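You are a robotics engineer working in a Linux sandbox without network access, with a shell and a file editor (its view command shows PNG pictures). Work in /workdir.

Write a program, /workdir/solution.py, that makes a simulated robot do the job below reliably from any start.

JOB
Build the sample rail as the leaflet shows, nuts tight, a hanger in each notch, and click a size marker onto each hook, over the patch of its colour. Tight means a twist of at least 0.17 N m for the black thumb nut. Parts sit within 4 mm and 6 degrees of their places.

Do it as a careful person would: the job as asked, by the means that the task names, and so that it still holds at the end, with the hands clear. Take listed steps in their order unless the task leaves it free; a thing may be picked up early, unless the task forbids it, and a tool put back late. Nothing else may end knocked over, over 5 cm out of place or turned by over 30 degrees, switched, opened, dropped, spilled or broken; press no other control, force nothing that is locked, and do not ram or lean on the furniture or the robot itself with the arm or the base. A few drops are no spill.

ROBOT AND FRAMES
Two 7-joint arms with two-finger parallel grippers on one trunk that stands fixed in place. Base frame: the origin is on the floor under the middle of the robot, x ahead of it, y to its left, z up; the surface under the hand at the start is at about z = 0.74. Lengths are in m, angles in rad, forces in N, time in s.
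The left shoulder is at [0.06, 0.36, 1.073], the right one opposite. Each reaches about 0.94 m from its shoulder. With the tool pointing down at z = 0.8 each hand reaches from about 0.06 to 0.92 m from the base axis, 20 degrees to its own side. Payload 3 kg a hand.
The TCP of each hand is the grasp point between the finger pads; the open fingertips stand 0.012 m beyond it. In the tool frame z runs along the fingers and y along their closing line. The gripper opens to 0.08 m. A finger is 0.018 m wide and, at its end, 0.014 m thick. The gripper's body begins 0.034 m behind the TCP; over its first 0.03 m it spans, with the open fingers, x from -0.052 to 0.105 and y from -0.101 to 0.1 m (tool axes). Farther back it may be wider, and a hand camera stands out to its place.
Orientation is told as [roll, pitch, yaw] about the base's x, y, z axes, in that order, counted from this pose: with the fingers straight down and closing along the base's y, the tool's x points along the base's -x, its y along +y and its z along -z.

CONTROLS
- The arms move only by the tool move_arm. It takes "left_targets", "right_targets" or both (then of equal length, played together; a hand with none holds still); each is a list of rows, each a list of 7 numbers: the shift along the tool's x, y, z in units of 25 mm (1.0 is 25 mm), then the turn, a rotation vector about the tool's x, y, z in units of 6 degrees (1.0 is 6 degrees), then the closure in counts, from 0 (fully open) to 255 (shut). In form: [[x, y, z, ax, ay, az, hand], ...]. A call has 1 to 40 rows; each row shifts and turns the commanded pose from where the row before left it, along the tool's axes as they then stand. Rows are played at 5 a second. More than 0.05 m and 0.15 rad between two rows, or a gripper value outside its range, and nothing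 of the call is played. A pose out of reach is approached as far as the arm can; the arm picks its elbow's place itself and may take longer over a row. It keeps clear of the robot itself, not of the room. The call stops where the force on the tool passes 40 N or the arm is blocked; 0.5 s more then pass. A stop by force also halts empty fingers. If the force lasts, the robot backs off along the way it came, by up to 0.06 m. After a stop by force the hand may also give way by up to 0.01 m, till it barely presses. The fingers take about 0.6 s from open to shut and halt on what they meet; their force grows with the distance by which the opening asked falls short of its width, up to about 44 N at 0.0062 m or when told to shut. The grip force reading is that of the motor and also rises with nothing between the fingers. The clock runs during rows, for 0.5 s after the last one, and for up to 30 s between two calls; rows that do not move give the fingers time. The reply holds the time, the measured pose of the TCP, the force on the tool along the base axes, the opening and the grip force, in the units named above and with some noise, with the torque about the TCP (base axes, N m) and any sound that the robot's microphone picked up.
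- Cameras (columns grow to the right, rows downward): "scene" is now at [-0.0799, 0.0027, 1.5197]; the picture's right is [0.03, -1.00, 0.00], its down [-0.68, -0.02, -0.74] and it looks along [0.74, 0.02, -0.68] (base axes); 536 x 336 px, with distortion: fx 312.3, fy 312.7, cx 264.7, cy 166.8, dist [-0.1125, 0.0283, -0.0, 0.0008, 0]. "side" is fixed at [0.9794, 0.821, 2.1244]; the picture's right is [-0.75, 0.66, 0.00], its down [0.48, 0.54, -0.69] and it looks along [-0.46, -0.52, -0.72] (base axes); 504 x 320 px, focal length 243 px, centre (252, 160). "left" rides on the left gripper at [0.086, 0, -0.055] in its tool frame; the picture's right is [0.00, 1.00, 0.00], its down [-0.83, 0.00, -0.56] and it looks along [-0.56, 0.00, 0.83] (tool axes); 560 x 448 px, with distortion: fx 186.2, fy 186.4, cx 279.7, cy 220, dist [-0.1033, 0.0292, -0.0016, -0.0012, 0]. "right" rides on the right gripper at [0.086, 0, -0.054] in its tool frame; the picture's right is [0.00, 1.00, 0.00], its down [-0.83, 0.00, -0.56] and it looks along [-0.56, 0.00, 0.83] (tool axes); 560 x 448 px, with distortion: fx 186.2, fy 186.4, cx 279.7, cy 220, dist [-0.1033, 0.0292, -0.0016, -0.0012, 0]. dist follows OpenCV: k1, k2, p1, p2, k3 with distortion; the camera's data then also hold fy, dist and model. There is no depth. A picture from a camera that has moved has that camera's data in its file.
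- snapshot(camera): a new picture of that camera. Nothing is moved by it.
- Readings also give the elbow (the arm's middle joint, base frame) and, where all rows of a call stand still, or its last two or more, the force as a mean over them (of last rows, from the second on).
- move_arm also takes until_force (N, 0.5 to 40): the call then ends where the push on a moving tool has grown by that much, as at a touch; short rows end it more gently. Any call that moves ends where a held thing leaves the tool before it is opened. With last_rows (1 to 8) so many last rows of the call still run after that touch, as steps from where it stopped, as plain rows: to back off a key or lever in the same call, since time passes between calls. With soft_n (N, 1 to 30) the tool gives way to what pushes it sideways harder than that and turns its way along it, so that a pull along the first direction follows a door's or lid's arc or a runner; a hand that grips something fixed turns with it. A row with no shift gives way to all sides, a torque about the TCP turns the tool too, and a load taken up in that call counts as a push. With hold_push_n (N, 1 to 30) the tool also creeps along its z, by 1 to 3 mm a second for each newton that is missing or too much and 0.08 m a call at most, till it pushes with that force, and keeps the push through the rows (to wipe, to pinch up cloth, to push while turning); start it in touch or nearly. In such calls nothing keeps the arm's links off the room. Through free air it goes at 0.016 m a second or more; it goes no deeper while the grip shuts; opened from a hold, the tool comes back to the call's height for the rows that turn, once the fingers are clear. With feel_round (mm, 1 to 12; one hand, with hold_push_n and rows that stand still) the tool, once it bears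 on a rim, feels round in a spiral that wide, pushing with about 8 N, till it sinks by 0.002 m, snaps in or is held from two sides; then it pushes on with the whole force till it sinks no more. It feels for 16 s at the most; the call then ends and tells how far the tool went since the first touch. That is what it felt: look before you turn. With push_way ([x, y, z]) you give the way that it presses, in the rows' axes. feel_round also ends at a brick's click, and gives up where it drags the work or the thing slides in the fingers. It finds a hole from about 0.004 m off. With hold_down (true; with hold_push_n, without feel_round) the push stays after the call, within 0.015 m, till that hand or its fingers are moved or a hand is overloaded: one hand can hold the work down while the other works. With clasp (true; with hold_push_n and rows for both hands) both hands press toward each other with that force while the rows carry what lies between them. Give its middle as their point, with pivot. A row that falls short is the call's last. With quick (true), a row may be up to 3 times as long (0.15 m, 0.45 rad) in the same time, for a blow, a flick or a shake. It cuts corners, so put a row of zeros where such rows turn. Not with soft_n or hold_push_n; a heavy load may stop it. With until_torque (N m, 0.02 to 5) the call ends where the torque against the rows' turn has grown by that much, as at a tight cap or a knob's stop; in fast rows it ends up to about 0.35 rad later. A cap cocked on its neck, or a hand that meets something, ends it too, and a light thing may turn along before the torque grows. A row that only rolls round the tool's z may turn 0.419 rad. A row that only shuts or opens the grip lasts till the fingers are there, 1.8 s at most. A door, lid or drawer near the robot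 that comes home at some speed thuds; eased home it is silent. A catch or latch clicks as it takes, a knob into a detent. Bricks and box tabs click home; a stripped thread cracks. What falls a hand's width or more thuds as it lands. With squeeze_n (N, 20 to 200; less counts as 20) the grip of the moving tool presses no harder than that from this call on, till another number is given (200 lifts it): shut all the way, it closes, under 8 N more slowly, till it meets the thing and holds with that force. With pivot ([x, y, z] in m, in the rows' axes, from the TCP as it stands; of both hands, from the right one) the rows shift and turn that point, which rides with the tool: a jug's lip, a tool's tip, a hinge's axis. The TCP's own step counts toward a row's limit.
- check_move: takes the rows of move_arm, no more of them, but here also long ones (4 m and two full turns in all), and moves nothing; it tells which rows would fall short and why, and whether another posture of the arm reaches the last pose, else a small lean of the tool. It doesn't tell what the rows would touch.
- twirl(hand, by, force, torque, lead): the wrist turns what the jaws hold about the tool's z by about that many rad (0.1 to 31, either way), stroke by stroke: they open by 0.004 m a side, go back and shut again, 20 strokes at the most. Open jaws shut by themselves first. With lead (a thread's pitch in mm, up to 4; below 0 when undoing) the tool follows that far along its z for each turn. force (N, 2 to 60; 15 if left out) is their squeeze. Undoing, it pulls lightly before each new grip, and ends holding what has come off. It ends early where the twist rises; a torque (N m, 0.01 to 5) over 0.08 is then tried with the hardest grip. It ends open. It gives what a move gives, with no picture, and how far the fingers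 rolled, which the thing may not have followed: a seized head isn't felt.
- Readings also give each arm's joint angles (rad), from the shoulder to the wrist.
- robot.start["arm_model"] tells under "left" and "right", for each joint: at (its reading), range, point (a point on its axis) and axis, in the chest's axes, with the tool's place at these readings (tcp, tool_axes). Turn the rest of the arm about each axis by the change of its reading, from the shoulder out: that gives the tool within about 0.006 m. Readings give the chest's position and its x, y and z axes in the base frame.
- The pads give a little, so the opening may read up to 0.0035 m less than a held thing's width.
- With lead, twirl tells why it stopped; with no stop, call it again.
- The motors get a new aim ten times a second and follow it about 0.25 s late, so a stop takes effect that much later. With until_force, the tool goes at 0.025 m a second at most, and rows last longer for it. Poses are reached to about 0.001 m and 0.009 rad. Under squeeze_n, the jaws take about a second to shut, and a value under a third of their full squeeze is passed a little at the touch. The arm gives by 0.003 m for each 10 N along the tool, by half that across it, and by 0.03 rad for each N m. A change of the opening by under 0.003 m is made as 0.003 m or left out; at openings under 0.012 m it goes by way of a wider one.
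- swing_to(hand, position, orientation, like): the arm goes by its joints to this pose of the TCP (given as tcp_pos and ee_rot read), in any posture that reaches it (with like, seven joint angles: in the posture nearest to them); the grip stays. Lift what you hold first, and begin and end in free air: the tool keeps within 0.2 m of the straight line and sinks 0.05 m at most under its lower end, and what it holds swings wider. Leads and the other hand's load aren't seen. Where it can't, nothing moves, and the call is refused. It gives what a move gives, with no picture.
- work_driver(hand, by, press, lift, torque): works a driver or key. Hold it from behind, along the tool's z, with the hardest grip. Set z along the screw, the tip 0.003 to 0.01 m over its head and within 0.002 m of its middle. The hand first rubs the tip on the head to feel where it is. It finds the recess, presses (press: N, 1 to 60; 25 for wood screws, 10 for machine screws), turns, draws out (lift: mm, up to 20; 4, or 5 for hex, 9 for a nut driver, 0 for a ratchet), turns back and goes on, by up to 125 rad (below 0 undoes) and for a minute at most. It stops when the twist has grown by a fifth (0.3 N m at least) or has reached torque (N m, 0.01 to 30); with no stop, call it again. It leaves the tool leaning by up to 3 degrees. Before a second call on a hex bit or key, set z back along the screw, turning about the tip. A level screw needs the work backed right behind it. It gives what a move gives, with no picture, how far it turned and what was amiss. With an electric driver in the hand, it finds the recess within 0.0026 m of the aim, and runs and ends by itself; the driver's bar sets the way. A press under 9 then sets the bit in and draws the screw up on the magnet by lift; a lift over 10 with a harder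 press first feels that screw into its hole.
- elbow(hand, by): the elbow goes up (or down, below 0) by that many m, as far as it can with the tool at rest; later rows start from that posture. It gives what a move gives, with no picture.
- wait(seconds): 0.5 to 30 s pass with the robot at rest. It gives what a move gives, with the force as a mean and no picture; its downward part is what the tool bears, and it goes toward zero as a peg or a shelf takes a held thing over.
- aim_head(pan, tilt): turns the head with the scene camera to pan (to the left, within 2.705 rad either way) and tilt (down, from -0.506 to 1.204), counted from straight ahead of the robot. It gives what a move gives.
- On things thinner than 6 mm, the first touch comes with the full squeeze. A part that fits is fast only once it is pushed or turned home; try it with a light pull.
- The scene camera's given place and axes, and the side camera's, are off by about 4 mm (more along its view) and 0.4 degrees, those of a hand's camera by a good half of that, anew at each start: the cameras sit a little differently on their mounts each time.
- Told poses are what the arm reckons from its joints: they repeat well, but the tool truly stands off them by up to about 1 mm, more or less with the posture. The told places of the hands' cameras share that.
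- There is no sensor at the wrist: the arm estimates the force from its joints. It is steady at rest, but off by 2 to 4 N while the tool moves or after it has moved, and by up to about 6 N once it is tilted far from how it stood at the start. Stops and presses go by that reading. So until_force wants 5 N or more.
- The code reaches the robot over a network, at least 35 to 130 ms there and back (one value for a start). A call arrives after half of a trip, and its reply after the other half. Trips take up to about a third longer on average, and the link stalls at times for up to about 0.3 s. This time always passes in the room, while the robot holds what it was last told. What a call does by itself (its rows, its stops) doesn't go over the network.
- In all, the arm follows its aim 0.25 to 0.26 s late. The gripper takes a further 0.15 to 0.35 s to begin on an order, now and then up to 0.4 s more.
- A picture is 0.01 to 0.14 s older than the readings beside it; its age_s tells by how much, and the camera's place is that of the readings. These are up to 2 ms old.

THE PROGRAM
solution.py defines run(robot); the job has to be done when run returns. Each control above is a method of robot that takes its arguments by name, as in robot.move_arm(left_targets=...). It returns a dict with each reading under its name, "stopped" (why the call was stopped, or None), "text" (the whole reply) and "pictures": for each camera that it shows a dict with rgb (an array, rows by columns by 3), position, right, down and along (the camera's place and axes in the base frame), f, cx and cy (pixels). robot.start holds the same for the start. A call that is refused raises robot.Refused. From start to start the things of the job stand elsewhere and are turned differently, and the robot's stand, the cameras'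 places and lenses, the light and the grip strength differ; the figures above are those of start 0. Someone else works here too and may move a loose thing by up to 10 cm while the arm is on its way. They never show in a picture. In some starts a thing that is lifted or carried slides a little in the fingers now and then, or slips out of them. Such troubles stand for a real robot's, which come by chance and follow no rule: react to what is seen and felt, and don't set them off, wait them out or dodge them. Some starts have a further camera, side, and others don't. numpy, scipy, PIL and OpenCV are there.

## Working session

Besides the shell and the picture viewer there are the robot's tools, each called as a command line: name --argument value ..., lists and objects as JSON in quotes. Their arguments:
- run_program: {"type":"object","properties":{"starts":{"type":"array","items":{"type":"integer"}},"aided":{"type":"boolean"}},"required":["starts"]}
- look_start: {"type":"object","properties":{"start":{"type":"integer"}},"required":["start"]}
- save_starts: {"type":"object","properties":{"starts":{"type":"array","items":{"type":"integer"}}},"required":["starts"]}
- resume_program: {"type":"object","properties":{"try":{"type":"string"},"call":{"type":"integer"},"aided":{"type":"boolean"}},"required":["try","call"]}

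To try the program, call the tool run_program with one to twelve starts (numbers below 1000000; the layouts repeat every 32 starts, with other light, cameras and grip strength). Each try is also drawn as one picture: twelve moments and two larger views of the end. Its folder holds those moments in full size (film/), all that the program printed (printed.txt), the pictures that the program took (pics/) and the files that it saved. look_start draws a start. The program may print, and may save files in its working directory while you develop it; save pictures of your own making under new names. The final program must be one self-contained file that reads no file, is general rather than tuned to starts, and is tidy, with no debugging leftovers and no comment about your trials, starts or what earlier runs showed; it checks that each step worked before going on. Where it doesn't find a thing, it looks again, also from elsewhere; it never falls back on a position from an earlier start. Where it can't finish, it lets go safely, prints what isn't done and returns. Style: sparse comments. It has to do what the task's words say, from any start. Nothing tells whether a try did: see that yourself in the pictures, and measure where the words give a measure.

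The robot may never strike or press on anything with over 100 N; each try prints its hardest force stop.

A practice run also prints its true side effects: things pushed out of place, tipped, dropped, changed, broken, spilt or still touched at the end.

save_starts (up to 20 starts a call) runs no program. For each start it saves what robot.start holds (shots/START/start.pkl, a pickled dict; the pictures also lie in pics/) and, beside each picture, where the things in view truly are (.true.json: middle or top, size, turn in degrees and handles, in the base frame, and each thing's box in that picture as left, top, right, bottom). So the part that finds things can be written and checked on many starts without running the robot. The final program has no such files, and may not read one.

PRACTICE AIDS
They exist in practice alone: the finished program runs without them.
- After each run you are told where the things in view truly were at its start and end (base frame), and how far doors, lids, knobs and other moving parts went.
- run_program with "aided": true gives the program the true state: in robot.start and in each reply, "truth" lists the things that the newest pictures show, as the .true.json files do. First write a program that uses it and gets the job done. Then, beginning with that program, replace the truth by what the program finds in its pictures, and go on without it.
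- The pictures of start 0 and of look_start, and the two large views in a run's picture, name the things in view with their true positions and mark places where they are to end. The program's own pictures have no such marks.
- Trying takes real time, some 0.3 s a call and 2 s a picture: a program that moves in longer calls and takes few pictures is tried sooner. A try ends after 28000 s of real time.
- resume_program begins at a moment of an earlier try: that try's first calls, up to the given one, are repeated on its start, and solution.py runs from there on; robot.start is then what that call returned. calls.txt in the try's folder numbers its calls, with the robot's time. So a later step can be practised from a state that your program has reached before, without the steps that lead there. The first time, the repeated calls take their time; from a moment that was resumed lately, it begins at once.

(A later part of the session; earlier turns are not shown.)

```bash
cd /workdir && cat src/40_scene.py
```

```text
# ---------------------------------------------------------------- the scene

LEVELS = (RIB_TOP, 0.0, BOARD_TOP)
LYING = turn(Y, 90 * DEG)
ON_SIDE = turn(X, 90 * DEG)
FIT_NEEDED = 0.42
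PARTS = dict(post=2, rail=1, nut=2, hanger=6, **dict.fromkeys(COLOURS, 1))


class Thing:
    def __init__(self, name, shape, pose, built=False):
        self.name, self.shape, self.pose, self.built = name, shape, pose, built
        self.certainty, self.home = 1.0, pose

    @property
    def centre(self):
        return apply(self.pose, self.shape.middle)

    @property
    def stands(self):
        return self.pose[2, 2] > 0.95 and self.centre[2] < TABLE + 0.08

    def away(self, points):
        """How far points lie outside the rectangle that the thing covers."""
        return (np.abs(apply(inv(self.pose), points) - self.shape.middle) - self.shape.half)[..., :2].max(-1)


def bounds(pieces):
    corners = [apply(pose, shape.corners) for shape, pose in pieces]
    return np.reshape([(c.min(0), c.max(0)) for c in corners], (-1, 2, 3))


def clearance(pieces, others, enough=25 * MM):
    """How far these (shape, pose) pieces keep from the others and from the table."""
    own, theirs = bounds(pieces), bounds(others)
    least = min(enough, own[:, 0, 2].min() - TABLE)
    apart = np.maximum(own[:, None, 0] - theirs[:, 1], theirs[:, 0] - own[:, None, 1]).max(2)
    for i, j in np.argwhere(apart < least):
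        (shape, pose), (other, place) = pieces[i], others[j]
        between = inv(place) @ pose
        least = min(other.least_gap(apply(between, shape.points), least),
                    shape.least_gap(apply(inv(between), other.points), least))
    return least


class Scene:
    """What is known to be on the table."""

    def __init__(self):
        self.things, self.front, self.patches = [], None, None
        self.grid = Grid((0.45, -0.72), (1.1, 0.72), 3 * MM)

    def loose(self, name):
        return [t for t in self.things if t.name == name and not t.built]

    def lacks(self, name):
        return PARTS[name] - sum(t.name == name for t in self.things)

    def the(self, name):
        for thing in self.things:
            if thing.name == name:
                return thing
        raise Trouble(f'the {name} is not to be seen')

    @property
    def surface(self):
        """The cells between the table's front edge and the things at its back."""
        cells = self.grid.at(TABLE)
        behind = (cells[..., 0] > self.the('leaflet').pose[0, 3] - 20 * MM) & (cells[..., 1] > self.the('leaflet').pose[1, 3] - 0.22)
        return (cells[..., 0] > self.front + 8 * MM) & ~behind

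    @property
    def slots(self):
        return [self.the('rack').pose @ shift(0, k * HANGER_PITCH, BOARD_TOP + HANGER_DROP) for k in np.arange(6) - 2.5]

    def others(self, *skip):
        return [(t.shape, t.pose) for t in self.things if t not in skip]

    def support(self, points):
        """The height above the table of what lies under each point."""
        return np.max([level * (self.the(name).away(points) < 0)
                       for name, level in (('board', BOARD_TOP), ('rack', BOARD_TOP), ('foot', PLATE_TOP))], axis=0)

    def note(self, name, shape, pose, score, needed=FIT_NEEDED):
        """Adds a thing if its fit is good and its place is not taken."""
        if score > needed and clearance([(shape, shift(z=6 * MM) @ pose)], self.others()) > -4.5 * MM:
            self.things.append(Thing(name, shape, pose))
            return True
        return False

    def update(self, views, overview):
        """Finds all things anew but those that are built, which stay with the foot."""
        known = {t.name: t.pose for t in self.things}
        built, self.things = [t for t in self.things if t.built], []
        self.find_fixtures(views, overview, known)
        moved = self.the('foot').pose @ inv(known.get('foot', np.eye(4)))
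        for thing in built:
            thing.pose = moved @ thing.pose
        self.things += built
        self.find_hangers(views)
        for _ in range(self.lacks('post')):
            self.find_bar('post', POST, [LYING], views)
        if self.lacks('rail'):
            self.find_bar('rail', RAIL, [np.eye(4), ON_SIDE, ON_SIDE @ ON_SIDE], views)
        for colour in COLOURS:
            if self.lacks(colour):
                self.find_marker(colour, views)
        self.find_nuts(views)

    def find_fixtures(self, views, overview, known):
        on_table, grid = shift(z=TABLE), self.grid

        def find(name, shape, starts, shifts=(4, 4, 0), turns=(0, 0, 1.5), seen=views):
            pose, score = best_fit(shape, starts + ([known[name]] if name in known else []), seen, shifts, turns)
            if name in known:
                moved = np.abs(apply(pose, shape.corners) - apply(known[name], shape.corners)).max()
                if score < 0.3 or not 5 * MM < moved < 0.2:
                    pose, score = known[name], 1.0
            self.note(name, shape, pose, score, 0.3)

        find('foot', FOOT, search_edges(FOOT, on_table, views, grid, range(0, 360, 2), 3))
        foot = self.the('foot').pose
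        behind = Grid((foot[0, 3] + 0.06, -0.5), (1.3, 0.5), grid.cell)
        find('leaflet', LEAFLET, search_edges(LEAFLET, on_table @ turn(Y, 29 * DEG), [overview, *views], behind,
                                              range(-20, 21, 2), 6, level=TABLE), (4, 25, 0), (0, 1, 1.5), [overview, *views])
        self.things.append(Thing('clutter', CLUTTER, frame(self.the('leaflet').pose[:3, 3])))
        find('board', BOARD, search_edges(BOARD, on_table, views, grid, range(-44, 45, 2), 3, self.others()))
        wood = grid.merge(views, TABLE + BOARD_TOP, tint_field('wood'))
        wood *= self.the('board').away(grid.at(TABLE)) > 10 * MM
        find('rack', RACK, [on_table @ pose for pose in search_patch(ndimage.grey_closing(wood, 10), grid, RACK.half[:2],
                                                                   20 * MM, range(-44, 45, 2), 3)], (5, 5, 0), (0, 0, 2))
        if self.front is None:
            self.find_front(views)
        if self.patches is None:
            places = apply(foot, PATCHES)
            votes = [[sum(v.read(v.mask(c), v.pixels(p[None, None]))[0, 0] for v in views) for c in COLOURS] for p in places]
            self.patches = [COLOURS[k] for k in linear_sum_assignment(votes, maximize=True)[1]]

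    def find_front(self, views):
        """The table's front edge. It lies before whatever stands on the table."""
        self.front = min(apply(t.pose, t.shape.corners)[:, 0].min() for t in self.things if t.name != 'foot')
        grid = Grid((self.front - 0.2, -0.72), (self.front - 6 * MM, 0.72), self.grid.cell)
        edge, score = best_fit(EDGE, search_edges(EDGE, shift(z=TABLE), views, grid, [0], 3), views, (3, 0, 0), (0, 0, 0.5))
        if score > FIT_NEEDED:
            self.front = apply(edge, EDGE.points)[:, 0].max()

    def find_hangers(self, views):
        found = [fit_hanger(slot, views) for slot in self.slots]
        for pose, score in sorted(found, key=lambda f: -f[1])[:self.lacks('hanger')]:
            if score > 0.3:
                self.things.append(Thing('hanger', HANGER, pose))

    def find_bar(self, name, shape, attitudes, views):
        cells = self.grid.at(TABLE)
        on_board = self.the('board').away(cells) < 5 * MM
        on_table = self.surface & (np.min([self.the(n).away(cells) for n in ('board', 'rack', 'foot')], axis=0) > 10 * MM)
        found = []
        for level, attitude in itertools.product(LEVELS, attitudes):
            starts = search_edges(shape, resting(shape, attitude, level), views, self.grid, range(0, 180, 2), 4,
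                                  self.others(), within=on_board if level else on_table)
            starts = [s for s in starts if clearance([(shape, shift(z=6 * MM) @ s)], self.others()) > 0][:3]
            if shape is POST:
                starts += [turned_about(apply(s, Z * POST_LENGTH / 2), rot(Z * np.pi), s) for s in starts]
            found.append(best_fit(shape, starts, views, (4, 4, 1), (0.5, 0.5, 1.5), self.others()))
            if found[-1][1] > 0.55 and self.note(name, shape, *found[-1]):
                return
        any(self.note(name, shape, *f) for f in sorted(found, key=lambda f: -f[1]))

    def blots(self, views, measure, count, within=1):
        """The places on the table or on what lies flat on it where a measure is high over a small spot."""
        field = self.grid.merge(views, TABLE + self.support(self.grid.at(TABLE)) + 9 * MM, measure, self.others())
        field -= ndimage.grey_opening(field, 15)
        places = [spot[:3, 3] for spot in search_patch(field * self.surface * within, self.grid, (9 * MM, 9 * MM), 15 * MM, [0], count)]
        return [place + Z * (TABLE + self.support(place) + 8 * MM) for place in places]

    def find_marker(self, colour, views):
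        patch = apply(self.the('foot').pose, PATCHES[self.patches.index(colour)])
        for place in self.blots(views, tint_field(colour), 3, np.linalg.norm(self.grid.xy - patch[:2], axis=2) > 0.02):
            if self.note(colour, MARKER, *fit_marker(colour, place, nearest(views, place, self.others()))[:2], 0.25):
                return

    def find_nuts(self, views):
        found = [fit_nut(place, nearest(views, place, self.others()), self.others()) for place in self.blots(views, dark_field, 6)]
        for pose, score in sorted(found, key=lambda f: -f[1]):
            if self.lacks('nut'):
                self.note('nut', NUT, pose, score)

    def refit(self, thing, views):
        """Measures a thing anew near its known pose. Returns how well it matches."""
        others = self.others(thing)
        if thing.name in COLOURS and not thing.built:
            pose, score, thing.certainty = fit_marker(thing.name, thing.centre, views, others)
        elif thing.name == 'nut' and not thing.built:
            pose, score = fit_nut(thing.centre, views, others)
        else:
            return self.refine(thing, views, 2)
        if score > 0.3:
            thing.pose = pose
            return self.refine(thing, views)
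        return score

    def refine(self, thing, views, slack=1.0):
        """Corrects a thing's pose within the freedom that its seat leaves it. Returns how well it matches."""
        start, axes, shifts, turns = thing.pose, None, (1.5, 1.5, 1), (1, 1, 1)
        if thing.name == 'foot':
            shifts, turns = (2, 2, 0), (0, 0, 1)
        elif thing.name == 'hanger' and thing.built:
            axes, shifts, turns = start, (1, 1, 0.7), (1, 1, 2)
        elif thing.name == 'hanger' and thing.stands:
            axes, shifts, turns = start @ shift(z=-HANGER_DROP), (1.5, 0.7, 0.2), (2.5, 0, 0.5)
        elif thing.name == 'post' and thing.built:
            axes, shifts, turns = start, (0.7, 0.7, 0.5), (0.5, 0.5, 1.5)
        elif thing.name == 'rail' and thing.built:
            axes, shifts, turns = start, (1, 1, 0.5), (0, 0, 0.3)
        elif thing.shape in (NUT, MARKER):
            turns = (3, 3, 3 * (thing.shape is MARKER))
        level = None if thing.built or axes is not None else self.levelled(thing)
        if level is not None:
            start, shifts, turns = level, (*shifts[:2], 0), (0, 0, turns[2])
        pose, score = fit(thing.shape, start, views, np.multiply(shifts, slack), np.multiply(turns, slack), axes,
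                          self.others(thing), tries=60)
        if score > 0.3:
            thing.pose = pose
        return score

    def upright_place(self, thing):
        """Where a thing that lay wrongly can be put down the right way up."""
        if thing.shape is HANGER:
            return max(self.slots, key=lambda slot: clearance([(HANGER, shift(z=0.03) @ slot)], self.others(thing), 0.04))
        level = bounds([(thing.shape, thing.home)])[0, 0, 2] - TABLE
        return flat(*apply(thing.home, thing.shape.middle)[:2], 0, heading(thing.home[:3, 0])) @ resting(thing.shape, np.eye(4), level)

    def levelled(self, thing):
        """The pose in which a thing lies flat on its support, if it nearly does."""
        axes = np.r_[thing.pose[:3, :3].T, -thing.pose[:3, :3].T]
        up = axes[axes[:, 2].argmax()]
        pose = turned_about(thing.centre, aligning(up, Z), thing.pose)
        under = bounds([(thing.shape, pose)])[0, 0, 2] - TABLE
        level = self.support(thing.centre) * (thing.name != 'foot')
        if thing.shape in (POST, RAIL) and level and under > (level + RIB_TOP) / 2:
            level = RIB_TOP
        if angle_between(up, Z) * thing.shape.radius < 2.2 * MM + 0.02 * thing.shape.radius and -6 * MM < under - level < 3 * MM:
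            return shift(z=level - under) @ pose
        return None
```

```bash
cd /workdir && cat src/50_handling.py
```

```text
# ---------------------------------------------------------------- handling

PARK = (0.45, 0.5, 1.08)
SURVEYS = (((0.68, 0.38, 1.03), (0.66, 0.12, 1.02), (0.66, -0.08, 1.0), (0.69, -0.36, 1.0)),
           ((0.62, 0.28, 1.06), (0.56, 0.05, 1.0), (0.56, -0.2, 0.99), (0.76, -0.28, 0.99), (0.66, -0.48, 0.99)))
PECKS = np.array([(0, 0), (2, 0), (-2, 0), (0, 2), (0, -2), (3.5, 0), (-3.5, 0), (2, 2), (-2, -2), (2, -2), (-2, 2)]) * MM
HOVER = 45 * MM
TOUCH = 10


class Grip:
    """A way to take a thing: the pads shut along `axis` on `point`, with the fingertips `depth` past it.

    The hand comes from above, or from the thing's own direction `up`, and is tilted about the axis.
    """

    def __init__(self, thing, point, axis, width, depth, tilt, cost=0.0, up=None):
        self.thing, self.point, self.axis, self.width, self.depth = thing, point, axis, width, depth
        self.tilt, self.cost, self.up = tilt * DEG, cost, up
        self.opening = max(width + 9 * MM, 20 * MM)

    @property
    def pose(self):
        across = self.thing.pose[:3, :3] @ self.axis
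        if self.up is None:
            axes = rot(Z * (heading(across) - 90 * DEG)) @ rot(X * np.clip(across[2], -10 * DEG, 10 * DEG))
        else:
            axes = self.thing.pose[:3, :3] @ np.c_[np.cross(self.axis, self.up), self.axis, self.up]
        rise = 12 * MM * np.cos(self.tilt) + 10 * MM * abs(np.sin(self.tilt)) - self.depth
        return frame(apply(self.thing.pose, self.point) + axes[:, 2] * rise, axes @ rot(Y * self.tilt) @ TOOL_DOWN)

    def hold(self, tool):
        """The thing's pose in the tool's frame once the pads have shut on it."""
        hold = inv(tool) @ self.thing.pose
        point = apply(hold, self.point)
        return shift(y=-point[1]) @ turned_about(point, aligning(hold[:3, :3] @ self.axis, Y), hold)


class Worker:
    """Moves, looks, takes and sets down. `failed` lists the tool poses that led to trouble in this step."""

    def __init__(self, robot):
        self.body, self.scene = Body(robot), Scene()
        self.failed, self.bound_for = [], np.eye(4)

    def obstacles(self, arm, *skip):
        pieces, other = self.scene.others(arm.held, *skip), arm.other
        if other.held:
            pieces += gripper(other.pose, other.gap) + [(FOREARM, *other.chain.forearms(other.reading('joint angles')[None]))]
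        return pieces

    def awkwardness(self, arm, poses):
        """A cost for each tool pose, endless where the joints or the forearm have no room."""
        costs, obstacles = [], self.obstacles(arm)
        for pose, room, angles, forearm in zip(poses, *arm.chain.solve(poses)):
            free = clearance([(FOREARM, forearm)], obstacles, 40 * MM) if room > 0.04 else 0
            twist = wrap(arm.lean_and_spin(pose)[1] - heading(pose[:3, 3] - arm.chain.shoulder))
            failures = sum(distance(pose, f) < 0.08 and np.linalg.norm(rotvec(inv(pose) @ f)) < 0.4 for f in self.failed)
            costs.append(max(0.0, 1 - room / 0.35) ** 2 + 0.15 * twist ** 2 + (2 - free / (20 * MM)) ** 2 + 2 * failures
                         if free > 12 * MM else np.inf)
        return np.array(costs)

    def raised(self, arm, pose, height):
        """A pose lifted to a height, and drawn toward the shoulder as far as the reach demands."""
        if pose[2, 3] >= height:
            return pose
        inward = unit((arm.chain.shoulder - pose[:3, 3]) * (1, 1, 0))
        poses = [frame(inward * d + Z * (height - pose[2, 3])) @ pose for d in np.arange(0, 0.15, 0.015)]
        return poses[np.argmax(arm.chain.solve(poses)[0] > 0.04)]

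    def route(self, arm, goal):
        """The lowest way up, across and down on which the arm and its load keep clear."""
        obstacles = self.obstacles(arm)

        def room(pose, forearm):
            return clearance(arm.pieces(pose) + [(FOREARM, forearm)], obstacles)

        def clear(start, end, needed):
            poses = arm.way(start, end, 15 * MM, 0.1)
            reach, angles, forearms = arm.chain.solve(poses)
            return reach.min() > min(reaches.min(), 0) - 0.3 and np.abs(np.diff(angles, axis=0)).max(initial=0) < 1.5 \
                and all(room(*at) > needed for at in zip(poses, forearms))

        reaches, _, ends = arm.chain.solve([arm.aim, goal])
        for margin, back in ((15 * MM, 0), (7 * MM, 0), (7 * MM, 0.06)):
            leaving, arriving = (min(room(*at), margin) - 2 * MM for at in zip((arm.aim, goal), ends))
            first, last = arm.aim @ shift(z=-back), goal @ shift(z=-back)
            for height in np.r_[0, np.arange(min(first[2, 3], last[2, 3]) + 0.03, 1.25, 0.03)]:
                way = [arm.aim, first, self.raised(arm, first, height), self.raised(arm, last, height), last, goal]
                needs = (leaving, leaving, 15 * MM if height else max(min(leaving, arriving), 8 * MM), arriving, arriving)
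                legs = [leg for leg in zip(way, way[1:], needs) if not np.allclose(*leg[:2])]
                if all(clear(*leg) for leg in sorted(legs, key=lambda leg: -leg[2])):
                    return [end for _, end, _ in legs] or [goal]
        raise Trouble(f'there is no clear way for the {arm.side} arm')

    def park(self, arm):
        place = np.multiply(PARK, (1, arm.outward, 1))
        if np.linalg.norm(arm.aim[:3, 3] - place) > 0.02:
            try:
                way = self.route(arm, tool_pose(place))
            except Trouble:
                back = arm.aim @ shift(z=-30 * MM)
                way = [back, self.raised(arm, back, 1.1), tool_pose(place)]
            arm.move(*way)
        wound_up = abs(arm.reading('joint angles')[2]) > 0.35
        if arm.pose[2, 3] > 1 and (wound_up or np.linalg.norm(arm.pose[:3, 3] - place) > 0.02):
            self.body.call('swing_to', hand=arm.side, position=list(place), orientation=[0, 0, 0], like=list(arm.chain.zero))
            arm.aim = arm.pose

    def move(self, arm, *goals, **options):
        stopped = arm.move(*goals, **options)
        if stopped and (stopped != 'out of reach' or distance(arm.pose, goals[-1]) > 10 * MM):
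            raise Trouble(f'the {arm.side} arm was stopped: {stopped}')

    def travel(self, arm, goal, rest=2):
        if not arm.other.held:
            self.park(arm.other)
        self.bound_for = goal
        self.move(arm, *self.route(arm, goal), rest=rest)
        sag = arm.chain.forward(arm.chain.solve([goal])[1])[1][0, 3, 2] - arm.reading('elbow')[2]
        if sag > 15 * MM and not arm.held:
            self.body.call('elbow', hand=arm.side, by=float(sag))
            arm.move(arm.pose, rest=1)
        arm.aim = arm.pose

    def survey(self):
        """Finds everything on the table; looks again from elsewhere while a part is missing."""
        views = []
        for places in SURVEYS:
            for place in places:
                arm = self.body.nearer_arm(place)
                self.travel(arm, tool_pose(place))
                views.append(arm.look())
            self.park(arm)
            try:
                self.scene.update(views, View(self.body.snapshot('scene')))
            except Trouble:
                if places is SURVEYS[-1]:
                    raise
                continue
            if not any(map(self.scene.lacks, PARTS)):
                return

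    def look_at(self, arm, point, turned, back=55 * MM):
        """A view of a point, with the camera swung by `turned` degrees off the line from the shoulder."""
        ahead = heading(point - arm.chain.shoulder)
        options = list(itertools.product((0, -20, 20, -40, 40), (0, 15, 30), (0, 35, 70, 120, 170)))
        poses = [frame(point, rot(Z * ahead) @ rot(Y * -lean * DEG)) @ tool_pose(Z * (back + more * MM), (turned + swing) * DEG)
                 for swing, lean, more in options]
        costs = self.awkwardness(arm, poses) + np.abs(options) @ (0.04, 0.02, 0.02)
        for k in np.argsort(costs):
            if costs[k] < np.inf and clearance(arm.pieces(poses[k]), self.obstacles(arm)) > 15 * MM:
                self.travel(arm, poses[k])
                return arm.look()
        raise Trouble('a place is out of sight')

    def inspect(self, arm, thing, point=None, back=55 * MM):
        """Measures a thing from two sides, and the loose things next to it. Returns the views."""
        point = thing.centre if point is None else point
        if arm.gap < 0.05:
            arm.open()
        views = [self.look_at(arm, point, turned, back) for turned in (35, -35)]
        score = self.scene.refit(thing, views)
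        if score > 0.3 and thing.certainty < 0.3:
            turned = wrap(heading(thing.pose[:3, 2]) - heading(point - arm.chain.shoulder), np.pi) / DEG
            views.append(self.look_at(arm, thing.centre, turned, 40 * MM))
            score = self.scene.refit(thing, views)
        if score < 0.33:
            raise Missing(thing)
        for other in self.scene.things:
            if other.shape in (NUT, MARKER) and not other.built and 0 < np.linalg.norm(other.centre - thing.centre) < 0.06:
                self.scene.refit(other, views)
        return views

    @staticmethod
    def tightness(tools, opening, obstacles):
        """A cost for how near the gripper comes to things at these poses, endless where it touches."""
        room = min(clearance(gripper(tool, opening), obstacles, 8 * MM) for tool in tools)
        return ((8 * MM - room) / (4 * MM)) ** 2 if room > -0.5 * MM else np.inf

    def choose(self, arm, grips, goals, also=()):
        """The least cost of a grip with one of the thing's `goals` for it, and the two. The poses `also` come on top."""
        def backed(tools):
            return [tool @ shift(z=-back) for tool in tools for back in (0, 0.012, 0.026, HOVER)]

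        def strain(tools):
            return self.awkwardness(arm, [t @ shift(z=-back) for t in tools for back in (0, HOVER)]).reshape(-1, 2).max(1)

        best = (np.inf, None, None)
        costs = strain([g.pose for g in grips]) + [g.cost for g in grips] if grips else []
        for k in np.argsort(costs):
            grip, cost = grips[k], costs[k]
            if cost >= best[0]:
                break
            obstacles, tool_at = self.obstacles(arm, grip.thing), inv(grip.hold(grip.pose))
            tools = [grip.pose, *(pose @ tool_at for pose in also)]
            cost += self.tightness(backed(tools), grip.opening, obstacles) + (strain(tools[1:]).max() if also else 0)
            options = [(extra, goal) for extra, goal in goals(grip) if cost + extra < best[0]] if cost < best[0] else []
            if not options:
                continue
            tools = [goal @ tool_at for _, goal in options]
            totals = cost + strain(tools) + [extra for extra, _ in options]
            for j in np.argsort(totals):
                if totals[j] < best[0]:
                    total = totals[j] + self.tightness(backed([tools[j]]), grip.opening, obstacles)
                    best = min(best, (total, grip, options[j][1]), key=lambda b: b[0])
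        return best

    def grasp(self, arm, grip, views=()):
        """Looks once more from just above, then shuts the fingers on the thing."""
        thing = grip.thing
        arm.open(grip.opening)
        self.travel(arm, grip.pose @ shift(z=-HOVER))
        view = arm.look()
        self.scene.refine(thing, [*views, view], 1 if views else 2)
        if fit(thing.shape, thing.pose, [view], 0.5, 0.2, others=self.obstacles(arm, thing), tries=4)[1] < 0.3:
            raise Missing(thing)
        self.move(arm, grip.pose @ shift(z=-0.7 * HOVER), step=15 * MM)
        if arm.move(grip.pose, step=5 * MM, until_force=TOUCH):
            if distance(arm.pose, grip.pose) > 3 * MM:
                raise Trouble(f'something is in the way to the {thing.name}')
            arm.move(arm.pose @ shift(z=-1 * MM))
        tool = arm.pose
        arm.open(0, squeeze_n=200)
        if not -3.5 * MM < arm.gap - grip.width < 2.5 * MM:
            arm.open(grip.opening)
            raise Trouble(f'the {thing.name} is not between the pads')
        arm.grip, arm.hold = grip, grip.hold(tool)

    def take(self, arm, grip, views=()):
        self.grasp(arm, grip, views)
        grip.thing.home = grip.thing.pose
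        self.move(arm, self.raised(arm, arm.aim, arm.aim[2, 3] + 25 * MM), step=12 * MM)

    def pick(self, thing, grips, goals, views=(), also=(), aids=()):
        """Takes a thing in a grip that suits one of its goals. Returns the arm and that goal.

        If it lies wrongly for that, the other hand first lifts it in one of the `aids` and holds it out.
        """
        nearer = self.body.nearer_arm(thing.centre)
        for arm in (nearer, nearer.other):
            _, grip, goal = self.choose(arm, grips, goals, also)
            if grip:
                self.take(arm, grip, views)
                return arm, goal
        helper = self.hold_out(thing, aids, grips, goals, views, also)
        arm = helper.other
        _, grip, goal = self.choose(arm, grips, goals, also)
        if not grip:
            raise Trouble(f'the {arm.side} hand cannot take the {thing.name} over')
        self.grasp(arm, grip)
        self.release(helper, 70 * MM)
        thing.home = self.scene.upright_place(thing)
        self.park(helper)
        return arm, goal

    def hold_out(self, thing, aids, grips, goals, views, also):
        """Lifts a thing in one of the aids and holds it where the other hand can take it. Returns the arm."""
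        lying, plans = thing.pose, []
        aids = [aid for aid in aids if any(clearance(gripper(shift(z=1) @ aid.pose, aid.opening),
                                                     gripper(shift(z=1) @ g.pose, g.opening)) > 15 * MM for g in grips)]
        for helper in self.body.arms:
            if not aids or self.awkwardness(helper, [aid.pose for aid in aids]).min() == np.inf:
                continue
            offers = []
            for y, z, roll, yaw in itertools.product((-0.15, 0, 0.15), (1.02, 1.1), (45, 90), (0, 180)):
                thing.pose = shift(0.62, y, z) @ turn(X, helper.outward * roll * DEG) @ turn(Z, yaw * DEG)
                if clearance([(thing.shape, thing.pose)], self.scene.others(thing)) > 20 * MM:
                    offers.append((self.choose(helper.other, grips, goals, also)[0] + 5 * (z - 1), thing.pose))
            thing.pose = lying
            plans.append((*self.choose(helper, aids, lambda aid: [
                offer for offer in offers if (offer[1] @ inv(aid.hold(aid.pose)))[1, 2] * helper.outward < 0.1]), helper))
        _, aid, offer, helper = min(plans, key=lambda plan: plan[0], default=[None] * 4)
        if not aid:
            self.bound_for = frame(thing.centre)
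            raise Trouble(f'no grip on the {thing.name} will do')
        self.take(helper, aid, views)
        self.travel(helper, offer @ inv(helper.hold))
        self.check_hold(helper)
        thing.pose = helper.pose @ helper.hold
        return helper

    def check_hold(self, arm):
        """Notices if the held thing has slid in the fingers. Returns the view."""
        thing = arm.held
        if arm.gap < max(arm.grip.width - 6 * MM, 1 * MM):
            raise Trouble(f'the {thing.name} slipped out')
        view = arm.look()
        known = view.tool @ arm.hold
        shifts = 1 + 1.7 * np.abs(view.tool[2, :3])
        pose, score = fit(thing.shape, known, [view], shifts * (1, 0.2, 1), (0.2, 2 + 2 * (thing.shape.radius < 0.03), 0.2), view.tool)
        GAIN[:] = score, fit(thing.shape, known, [view], 0.3, 0.1, view.tool, tries=4)[1]  #dev
        if score > max(fit(thing.shape, known, [view], 0.3, 0.1, view.tool, tries=4)[1] + 0.1, 0.3):
            arm.hold = inv(view.tool) @ pose
        view.blocks.append((thing.shape, view.tool @ arm.hold))
        return view

    def bring(self, arm, pose):
        """Takes the held thing exactly to a pose near by."""
        self.move(arm, pose @ inv(arm.hold), step=15 * MM)
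        arm.settle(pose @ inv(arm.hold))

    def insert(self, arm, goal, entry):
        """Lowers the held thing into a seat that it meets `entry` above its goal; where it bears on the rim,
        tries the places around. Returns the goal as found."""
        def left():
            return (arm.pose @ arm.hold)[2, 3] - goal[2, 3]

        across = unit(arm.aim[:3, 1] * (1, 1, 0))
        for peck in PECKS:
            aimed = frame(peck @ [np.cross(across, Z), across]) @ goal
            self.bring(arm, shift(z=entry + 4 * MM) @ aimed)
            stopped = arm.move(shift(z=-left() - 3 * MM) @ arm.aim, step=min(entry / 4, 4 * MM), until_force=8)
            arm.aim = arm.pose
            if 'left the tool' in str(stopped):
                break
            if left() < min(0.62 * entry, 8 * MM):
                return aimed
            self.move(arm, shift(z=entry + 6 * MM - left()) @ arm.aim, step=10 * MM, rest=1)
            self.check_hold(arm)
        raise Trouble(f'the {arm.held.name} does not go into its seat')

    def release(self, arm, back=HOVER):
        arm.held.pose = arm.pose @ arm.hold
        opening, arm.grip = arm.grip.opening, None
        arm.open(opening)
        arm.move(arm.aim @ shift(z=-back), step=20 * MM)

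    def set_down(self, arm, goal):
        self.travel(arm, shift(z=30 * MM) @ goal @ inv(arm.hold))
        self.check_hold(arm)
        self.bring(arm, shift(z=15 * MM) @ goal)
        if arm.move(goal @ inv(arm.hold), step=3 * MM, until_force=7):
            arm.move(shift(z=1 * MM) @ arm.pose)
        self.release(arm)

    def put_back(self, arm):
        """Returns the held thing to where it lay; if that has failed once, lowers it onto what is below."""
        home, arm.held.home = arm.held.home, None
        if home is None:
            arm.move(shift(z=TABLE - arm.aim[2, 3]) @ arm.aim, step=5 * MM, until_force=7)
            self.release(arm)
        else:
            goals = [turned_about(apply(home, arm.held.shape.middle), rot(Z * yaw), home) for yaw in (0, np.pi)]
            self.set_down(arm, goals[np.argmin(self.awkwardness(arm, [goal @ inv(arm.hold) for goal in goals]) + (0, 2))])

    def recover(self):
        """Leaves both hands empty and clear."""
        for arm in self.body.arms:
            arm.aim = arm.pose
            if arm.held and (arm.gap < 1 * MM or arm.held.name == 'foot'):
                self.release(arm, 20 * MM)
        for arm in sorted(self.body.arms, key=lambda arm: bool(arm.held)):
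            if arm.held:
                self.put_back(arm)
            self.park(arm)
            arm.open()
GAIN = [0, 0]  #dev
```

```bash
cd /workdir && cat src/60_foot.py
```

```text
# ---------------------------------------------------------------- walking the foot into reach

HEEL = FOOT.half[0]
SWEEPS = [(end, way * 6 * MM * drive, way * 3.5 * DEG * (not drive)) for end in (-1, 1) for drive in (0, 1) for way in (-1, 1)]


def walked(place, spin, end, drive, angle):
    """The foot's middle and direction (complex numbers) once one end has pushed it or swung it about the other."""
    turned = spin * np.exp(1j * angle)
    return place + drive * spin + end * HEEL * (turned - spin), turned


class Floorplan:
    """Where the foot may go, and how well each place suits the building."""

    def __init__(self, scene, arms):
        self.front, self.grid = scene.front, Grid((0.3, -0.8), (1.3, 0.8), 3 * MM)
        self.left, self.right = (arm.chain.shoulder[:2] @ [1, 1j] for arm in arms)
        points = np.concatenate([apply(pose, shape.points) for shape, pose in scene.others(scene.the('foot'))])
        self.low_room, self.high_room = (self.room(points[chosen]) for chosen in (points[:, 2] < 0.795, points[:, 2] > 0.795))
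        palms = [apply(t.pose, np.outer(np.linspace(-0.1, 0.1, 30), Y)) for t in scene.loose('hanger') + scene.loose('rail')]
        self.pick_room = self.room(np.concatenate(palms or [np.zeros((1, 3))]))
        rim = FOOT.points[FOOT.points[:, 2] < 1 * MM][:, :2] @ [1, 1j]
        self.rim = np.r_[rim[::8], FOOT.corners[FOOT.corners[:, 2] == 0][:, :2] @ [1, 1j]]

    def cells(self, places):
        return tuple(np.clip(((part - low) / self.grid.cell + 0.5).astype(int), 0, size - 1)
                     for part, low, size in zip((places.real, places.imag), self.grid.low, self.grid.shape))

    def room(self, points):
        free = np.ones(self.grid.shape, bool)
        free[self.cells(points[:, :2] @ [1, 1j])] = False
        return np.float32(ndimage.distance_transform_edt(free) * self.grid.cell)

    def margin(self, place, spin):
        return np.min([self.low_room[self.cells(place + spin * point)] for point in self.rim], axis=0)

    def flaws(self, place, spin):
        """The foot is to stand across the table, with every notch in reach of both arms and room to thread hangers;
        best with the patches at the back, so that this room lies over the table."""
        leftward = spin * np.sign(spin.imag)
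        near, far = place + leftward * NOTCHES[-1], place - leftward * NOTCHES[-1]
        sockets = [place + end * leftward * SOCKET_X for end in (1, -1)]
        stretch = [np.abs(near - self.right) - 0.025, np.abs(far - 0.035j * spin - self.left), np.abs(sockets[0] - self.right) - 0.045]
        crowding = [2 * (self.front + HEEL * np.abs(spin.real) + FOOT.half[1] * np.abs(spin.imag) - place.real),
                    *(0.06 - self.pick_room[self.cells(socket)] for socket in sockets),
                    *(0.05 - self.high_room[self.cells(near - 1j * spin * d)] for d in (-0.12, 0.1, 0.17, 0.24)),
                    0.4 * (self.front + 0.13 - place.real)]
        return ((np.maximum(np.subtract(stretch, 0.77), 0) / (25 * MM)) ** 2).sum(0) \
            + ((np.maximum(crowding, 0) / (12 * MM)) ** 2).sum(0) + (np.angle(leftward / 1j) / (12 * DEG)) ** 2 \
            + 14 * (spin.imag < 0)

    def allowed(self, place, spin, end):
        """How far along each row of poses a hand can take the foot by this end."""
        socket, heel = place + end * SOCKET_X * spin, place - end * HEEL * spin
        margin = self.margin(place, spin)
        free = ((np.minimum(np.abs(socket - self.left), np.abs(socket - self.right)) < 0.81)
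                & (margin >= np.minimum(margin[:, :1], 9 * MM)) & (self.high_room[self.cells(socket)] > 0.06)
                & (place.real > self.front + 0.05) & (heel.real - FOOT.half[1] * np.abs(spin.imag) > self.front + 8 * MM))
        palms = [np.min([self.high_room[self.cells(socket + way * spin * d)] for d in (-0.085, -0.045, 0.045, 0.085)], axis=0) > 0.035
                 for way in (1, 1j)]
        return np.any([np.cumprod(free & palm, axis=1) for palm in palms], axis=0)

    def plan(self, pose):
        """The moves (end, drive, angle) to the place that is best for its number of moves, and that place's flaws."""
        place, spin = np.array([pose[:2, 3] @ [1, 1j]]), np.array([pose[:2, 0] @ [1, 1j]])
        paths, seen, counts = [[]], np.zeros(0, complex), np.arange(27)
        best = (self.flaws(place, spin)[0], [])
        for depth in range(1, 17):
            if depth >= best[0] + len(best[1]) or not paths:
                break
            found = []
            for k, (end, drive, angle) in enumerate(SWEEPS):
                p, s = walked(place[:, None], spin[:, None], end, drive * counts, angle * counts)
                parent, count = np.nonzero(self.allowed(p, s, end))
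                found.append((p[parent, count], s[parent, count], parent, count, np.full(len(count), k)))
            p, s, parent, count, sweep = (np.concatenate(part) for part in zip(*found))
            flaws = self.flaws(p, s)
            order = np.argsort(flaws)
            keys = (np.round(p / (10 * MM)) + 1000 * np.round(np.angle(s) / (5 * DEG)))[order]
            first = np.sort(np.unique(keys, return_index=True)[1])
            first = first[~np.isin(keys[first], seen) | (first == 0)][:2500]
            seen, kept = np.r_[seen, keys[first]], order[first]
            place, spin = p[kept], s[kept]
            paths = [paths[parent[i]] + [np.multiply(SWEEPS[sweep[i]], (1, count[i], count[i]))] for i in kept]
            if paths and flaws[kept[0]] + depth < best[0] + len(best[1]):
                best = (flaws[kept[0]], paths[0])
        return best[1], best[0]


def foot_way(pose, end, drive, angle):
    """The foot's poses along a move."""
    shares = np.linspace(0, 1, 2 + int(abs(drive) / (15 * MM) + abs(angle) / (3 * DEG)))
    return [pose @ shift(x=share * drive - end * HEEL) @ turn(Z, share * angle) @ shift(x=end * HEEL) for share in shares]
```

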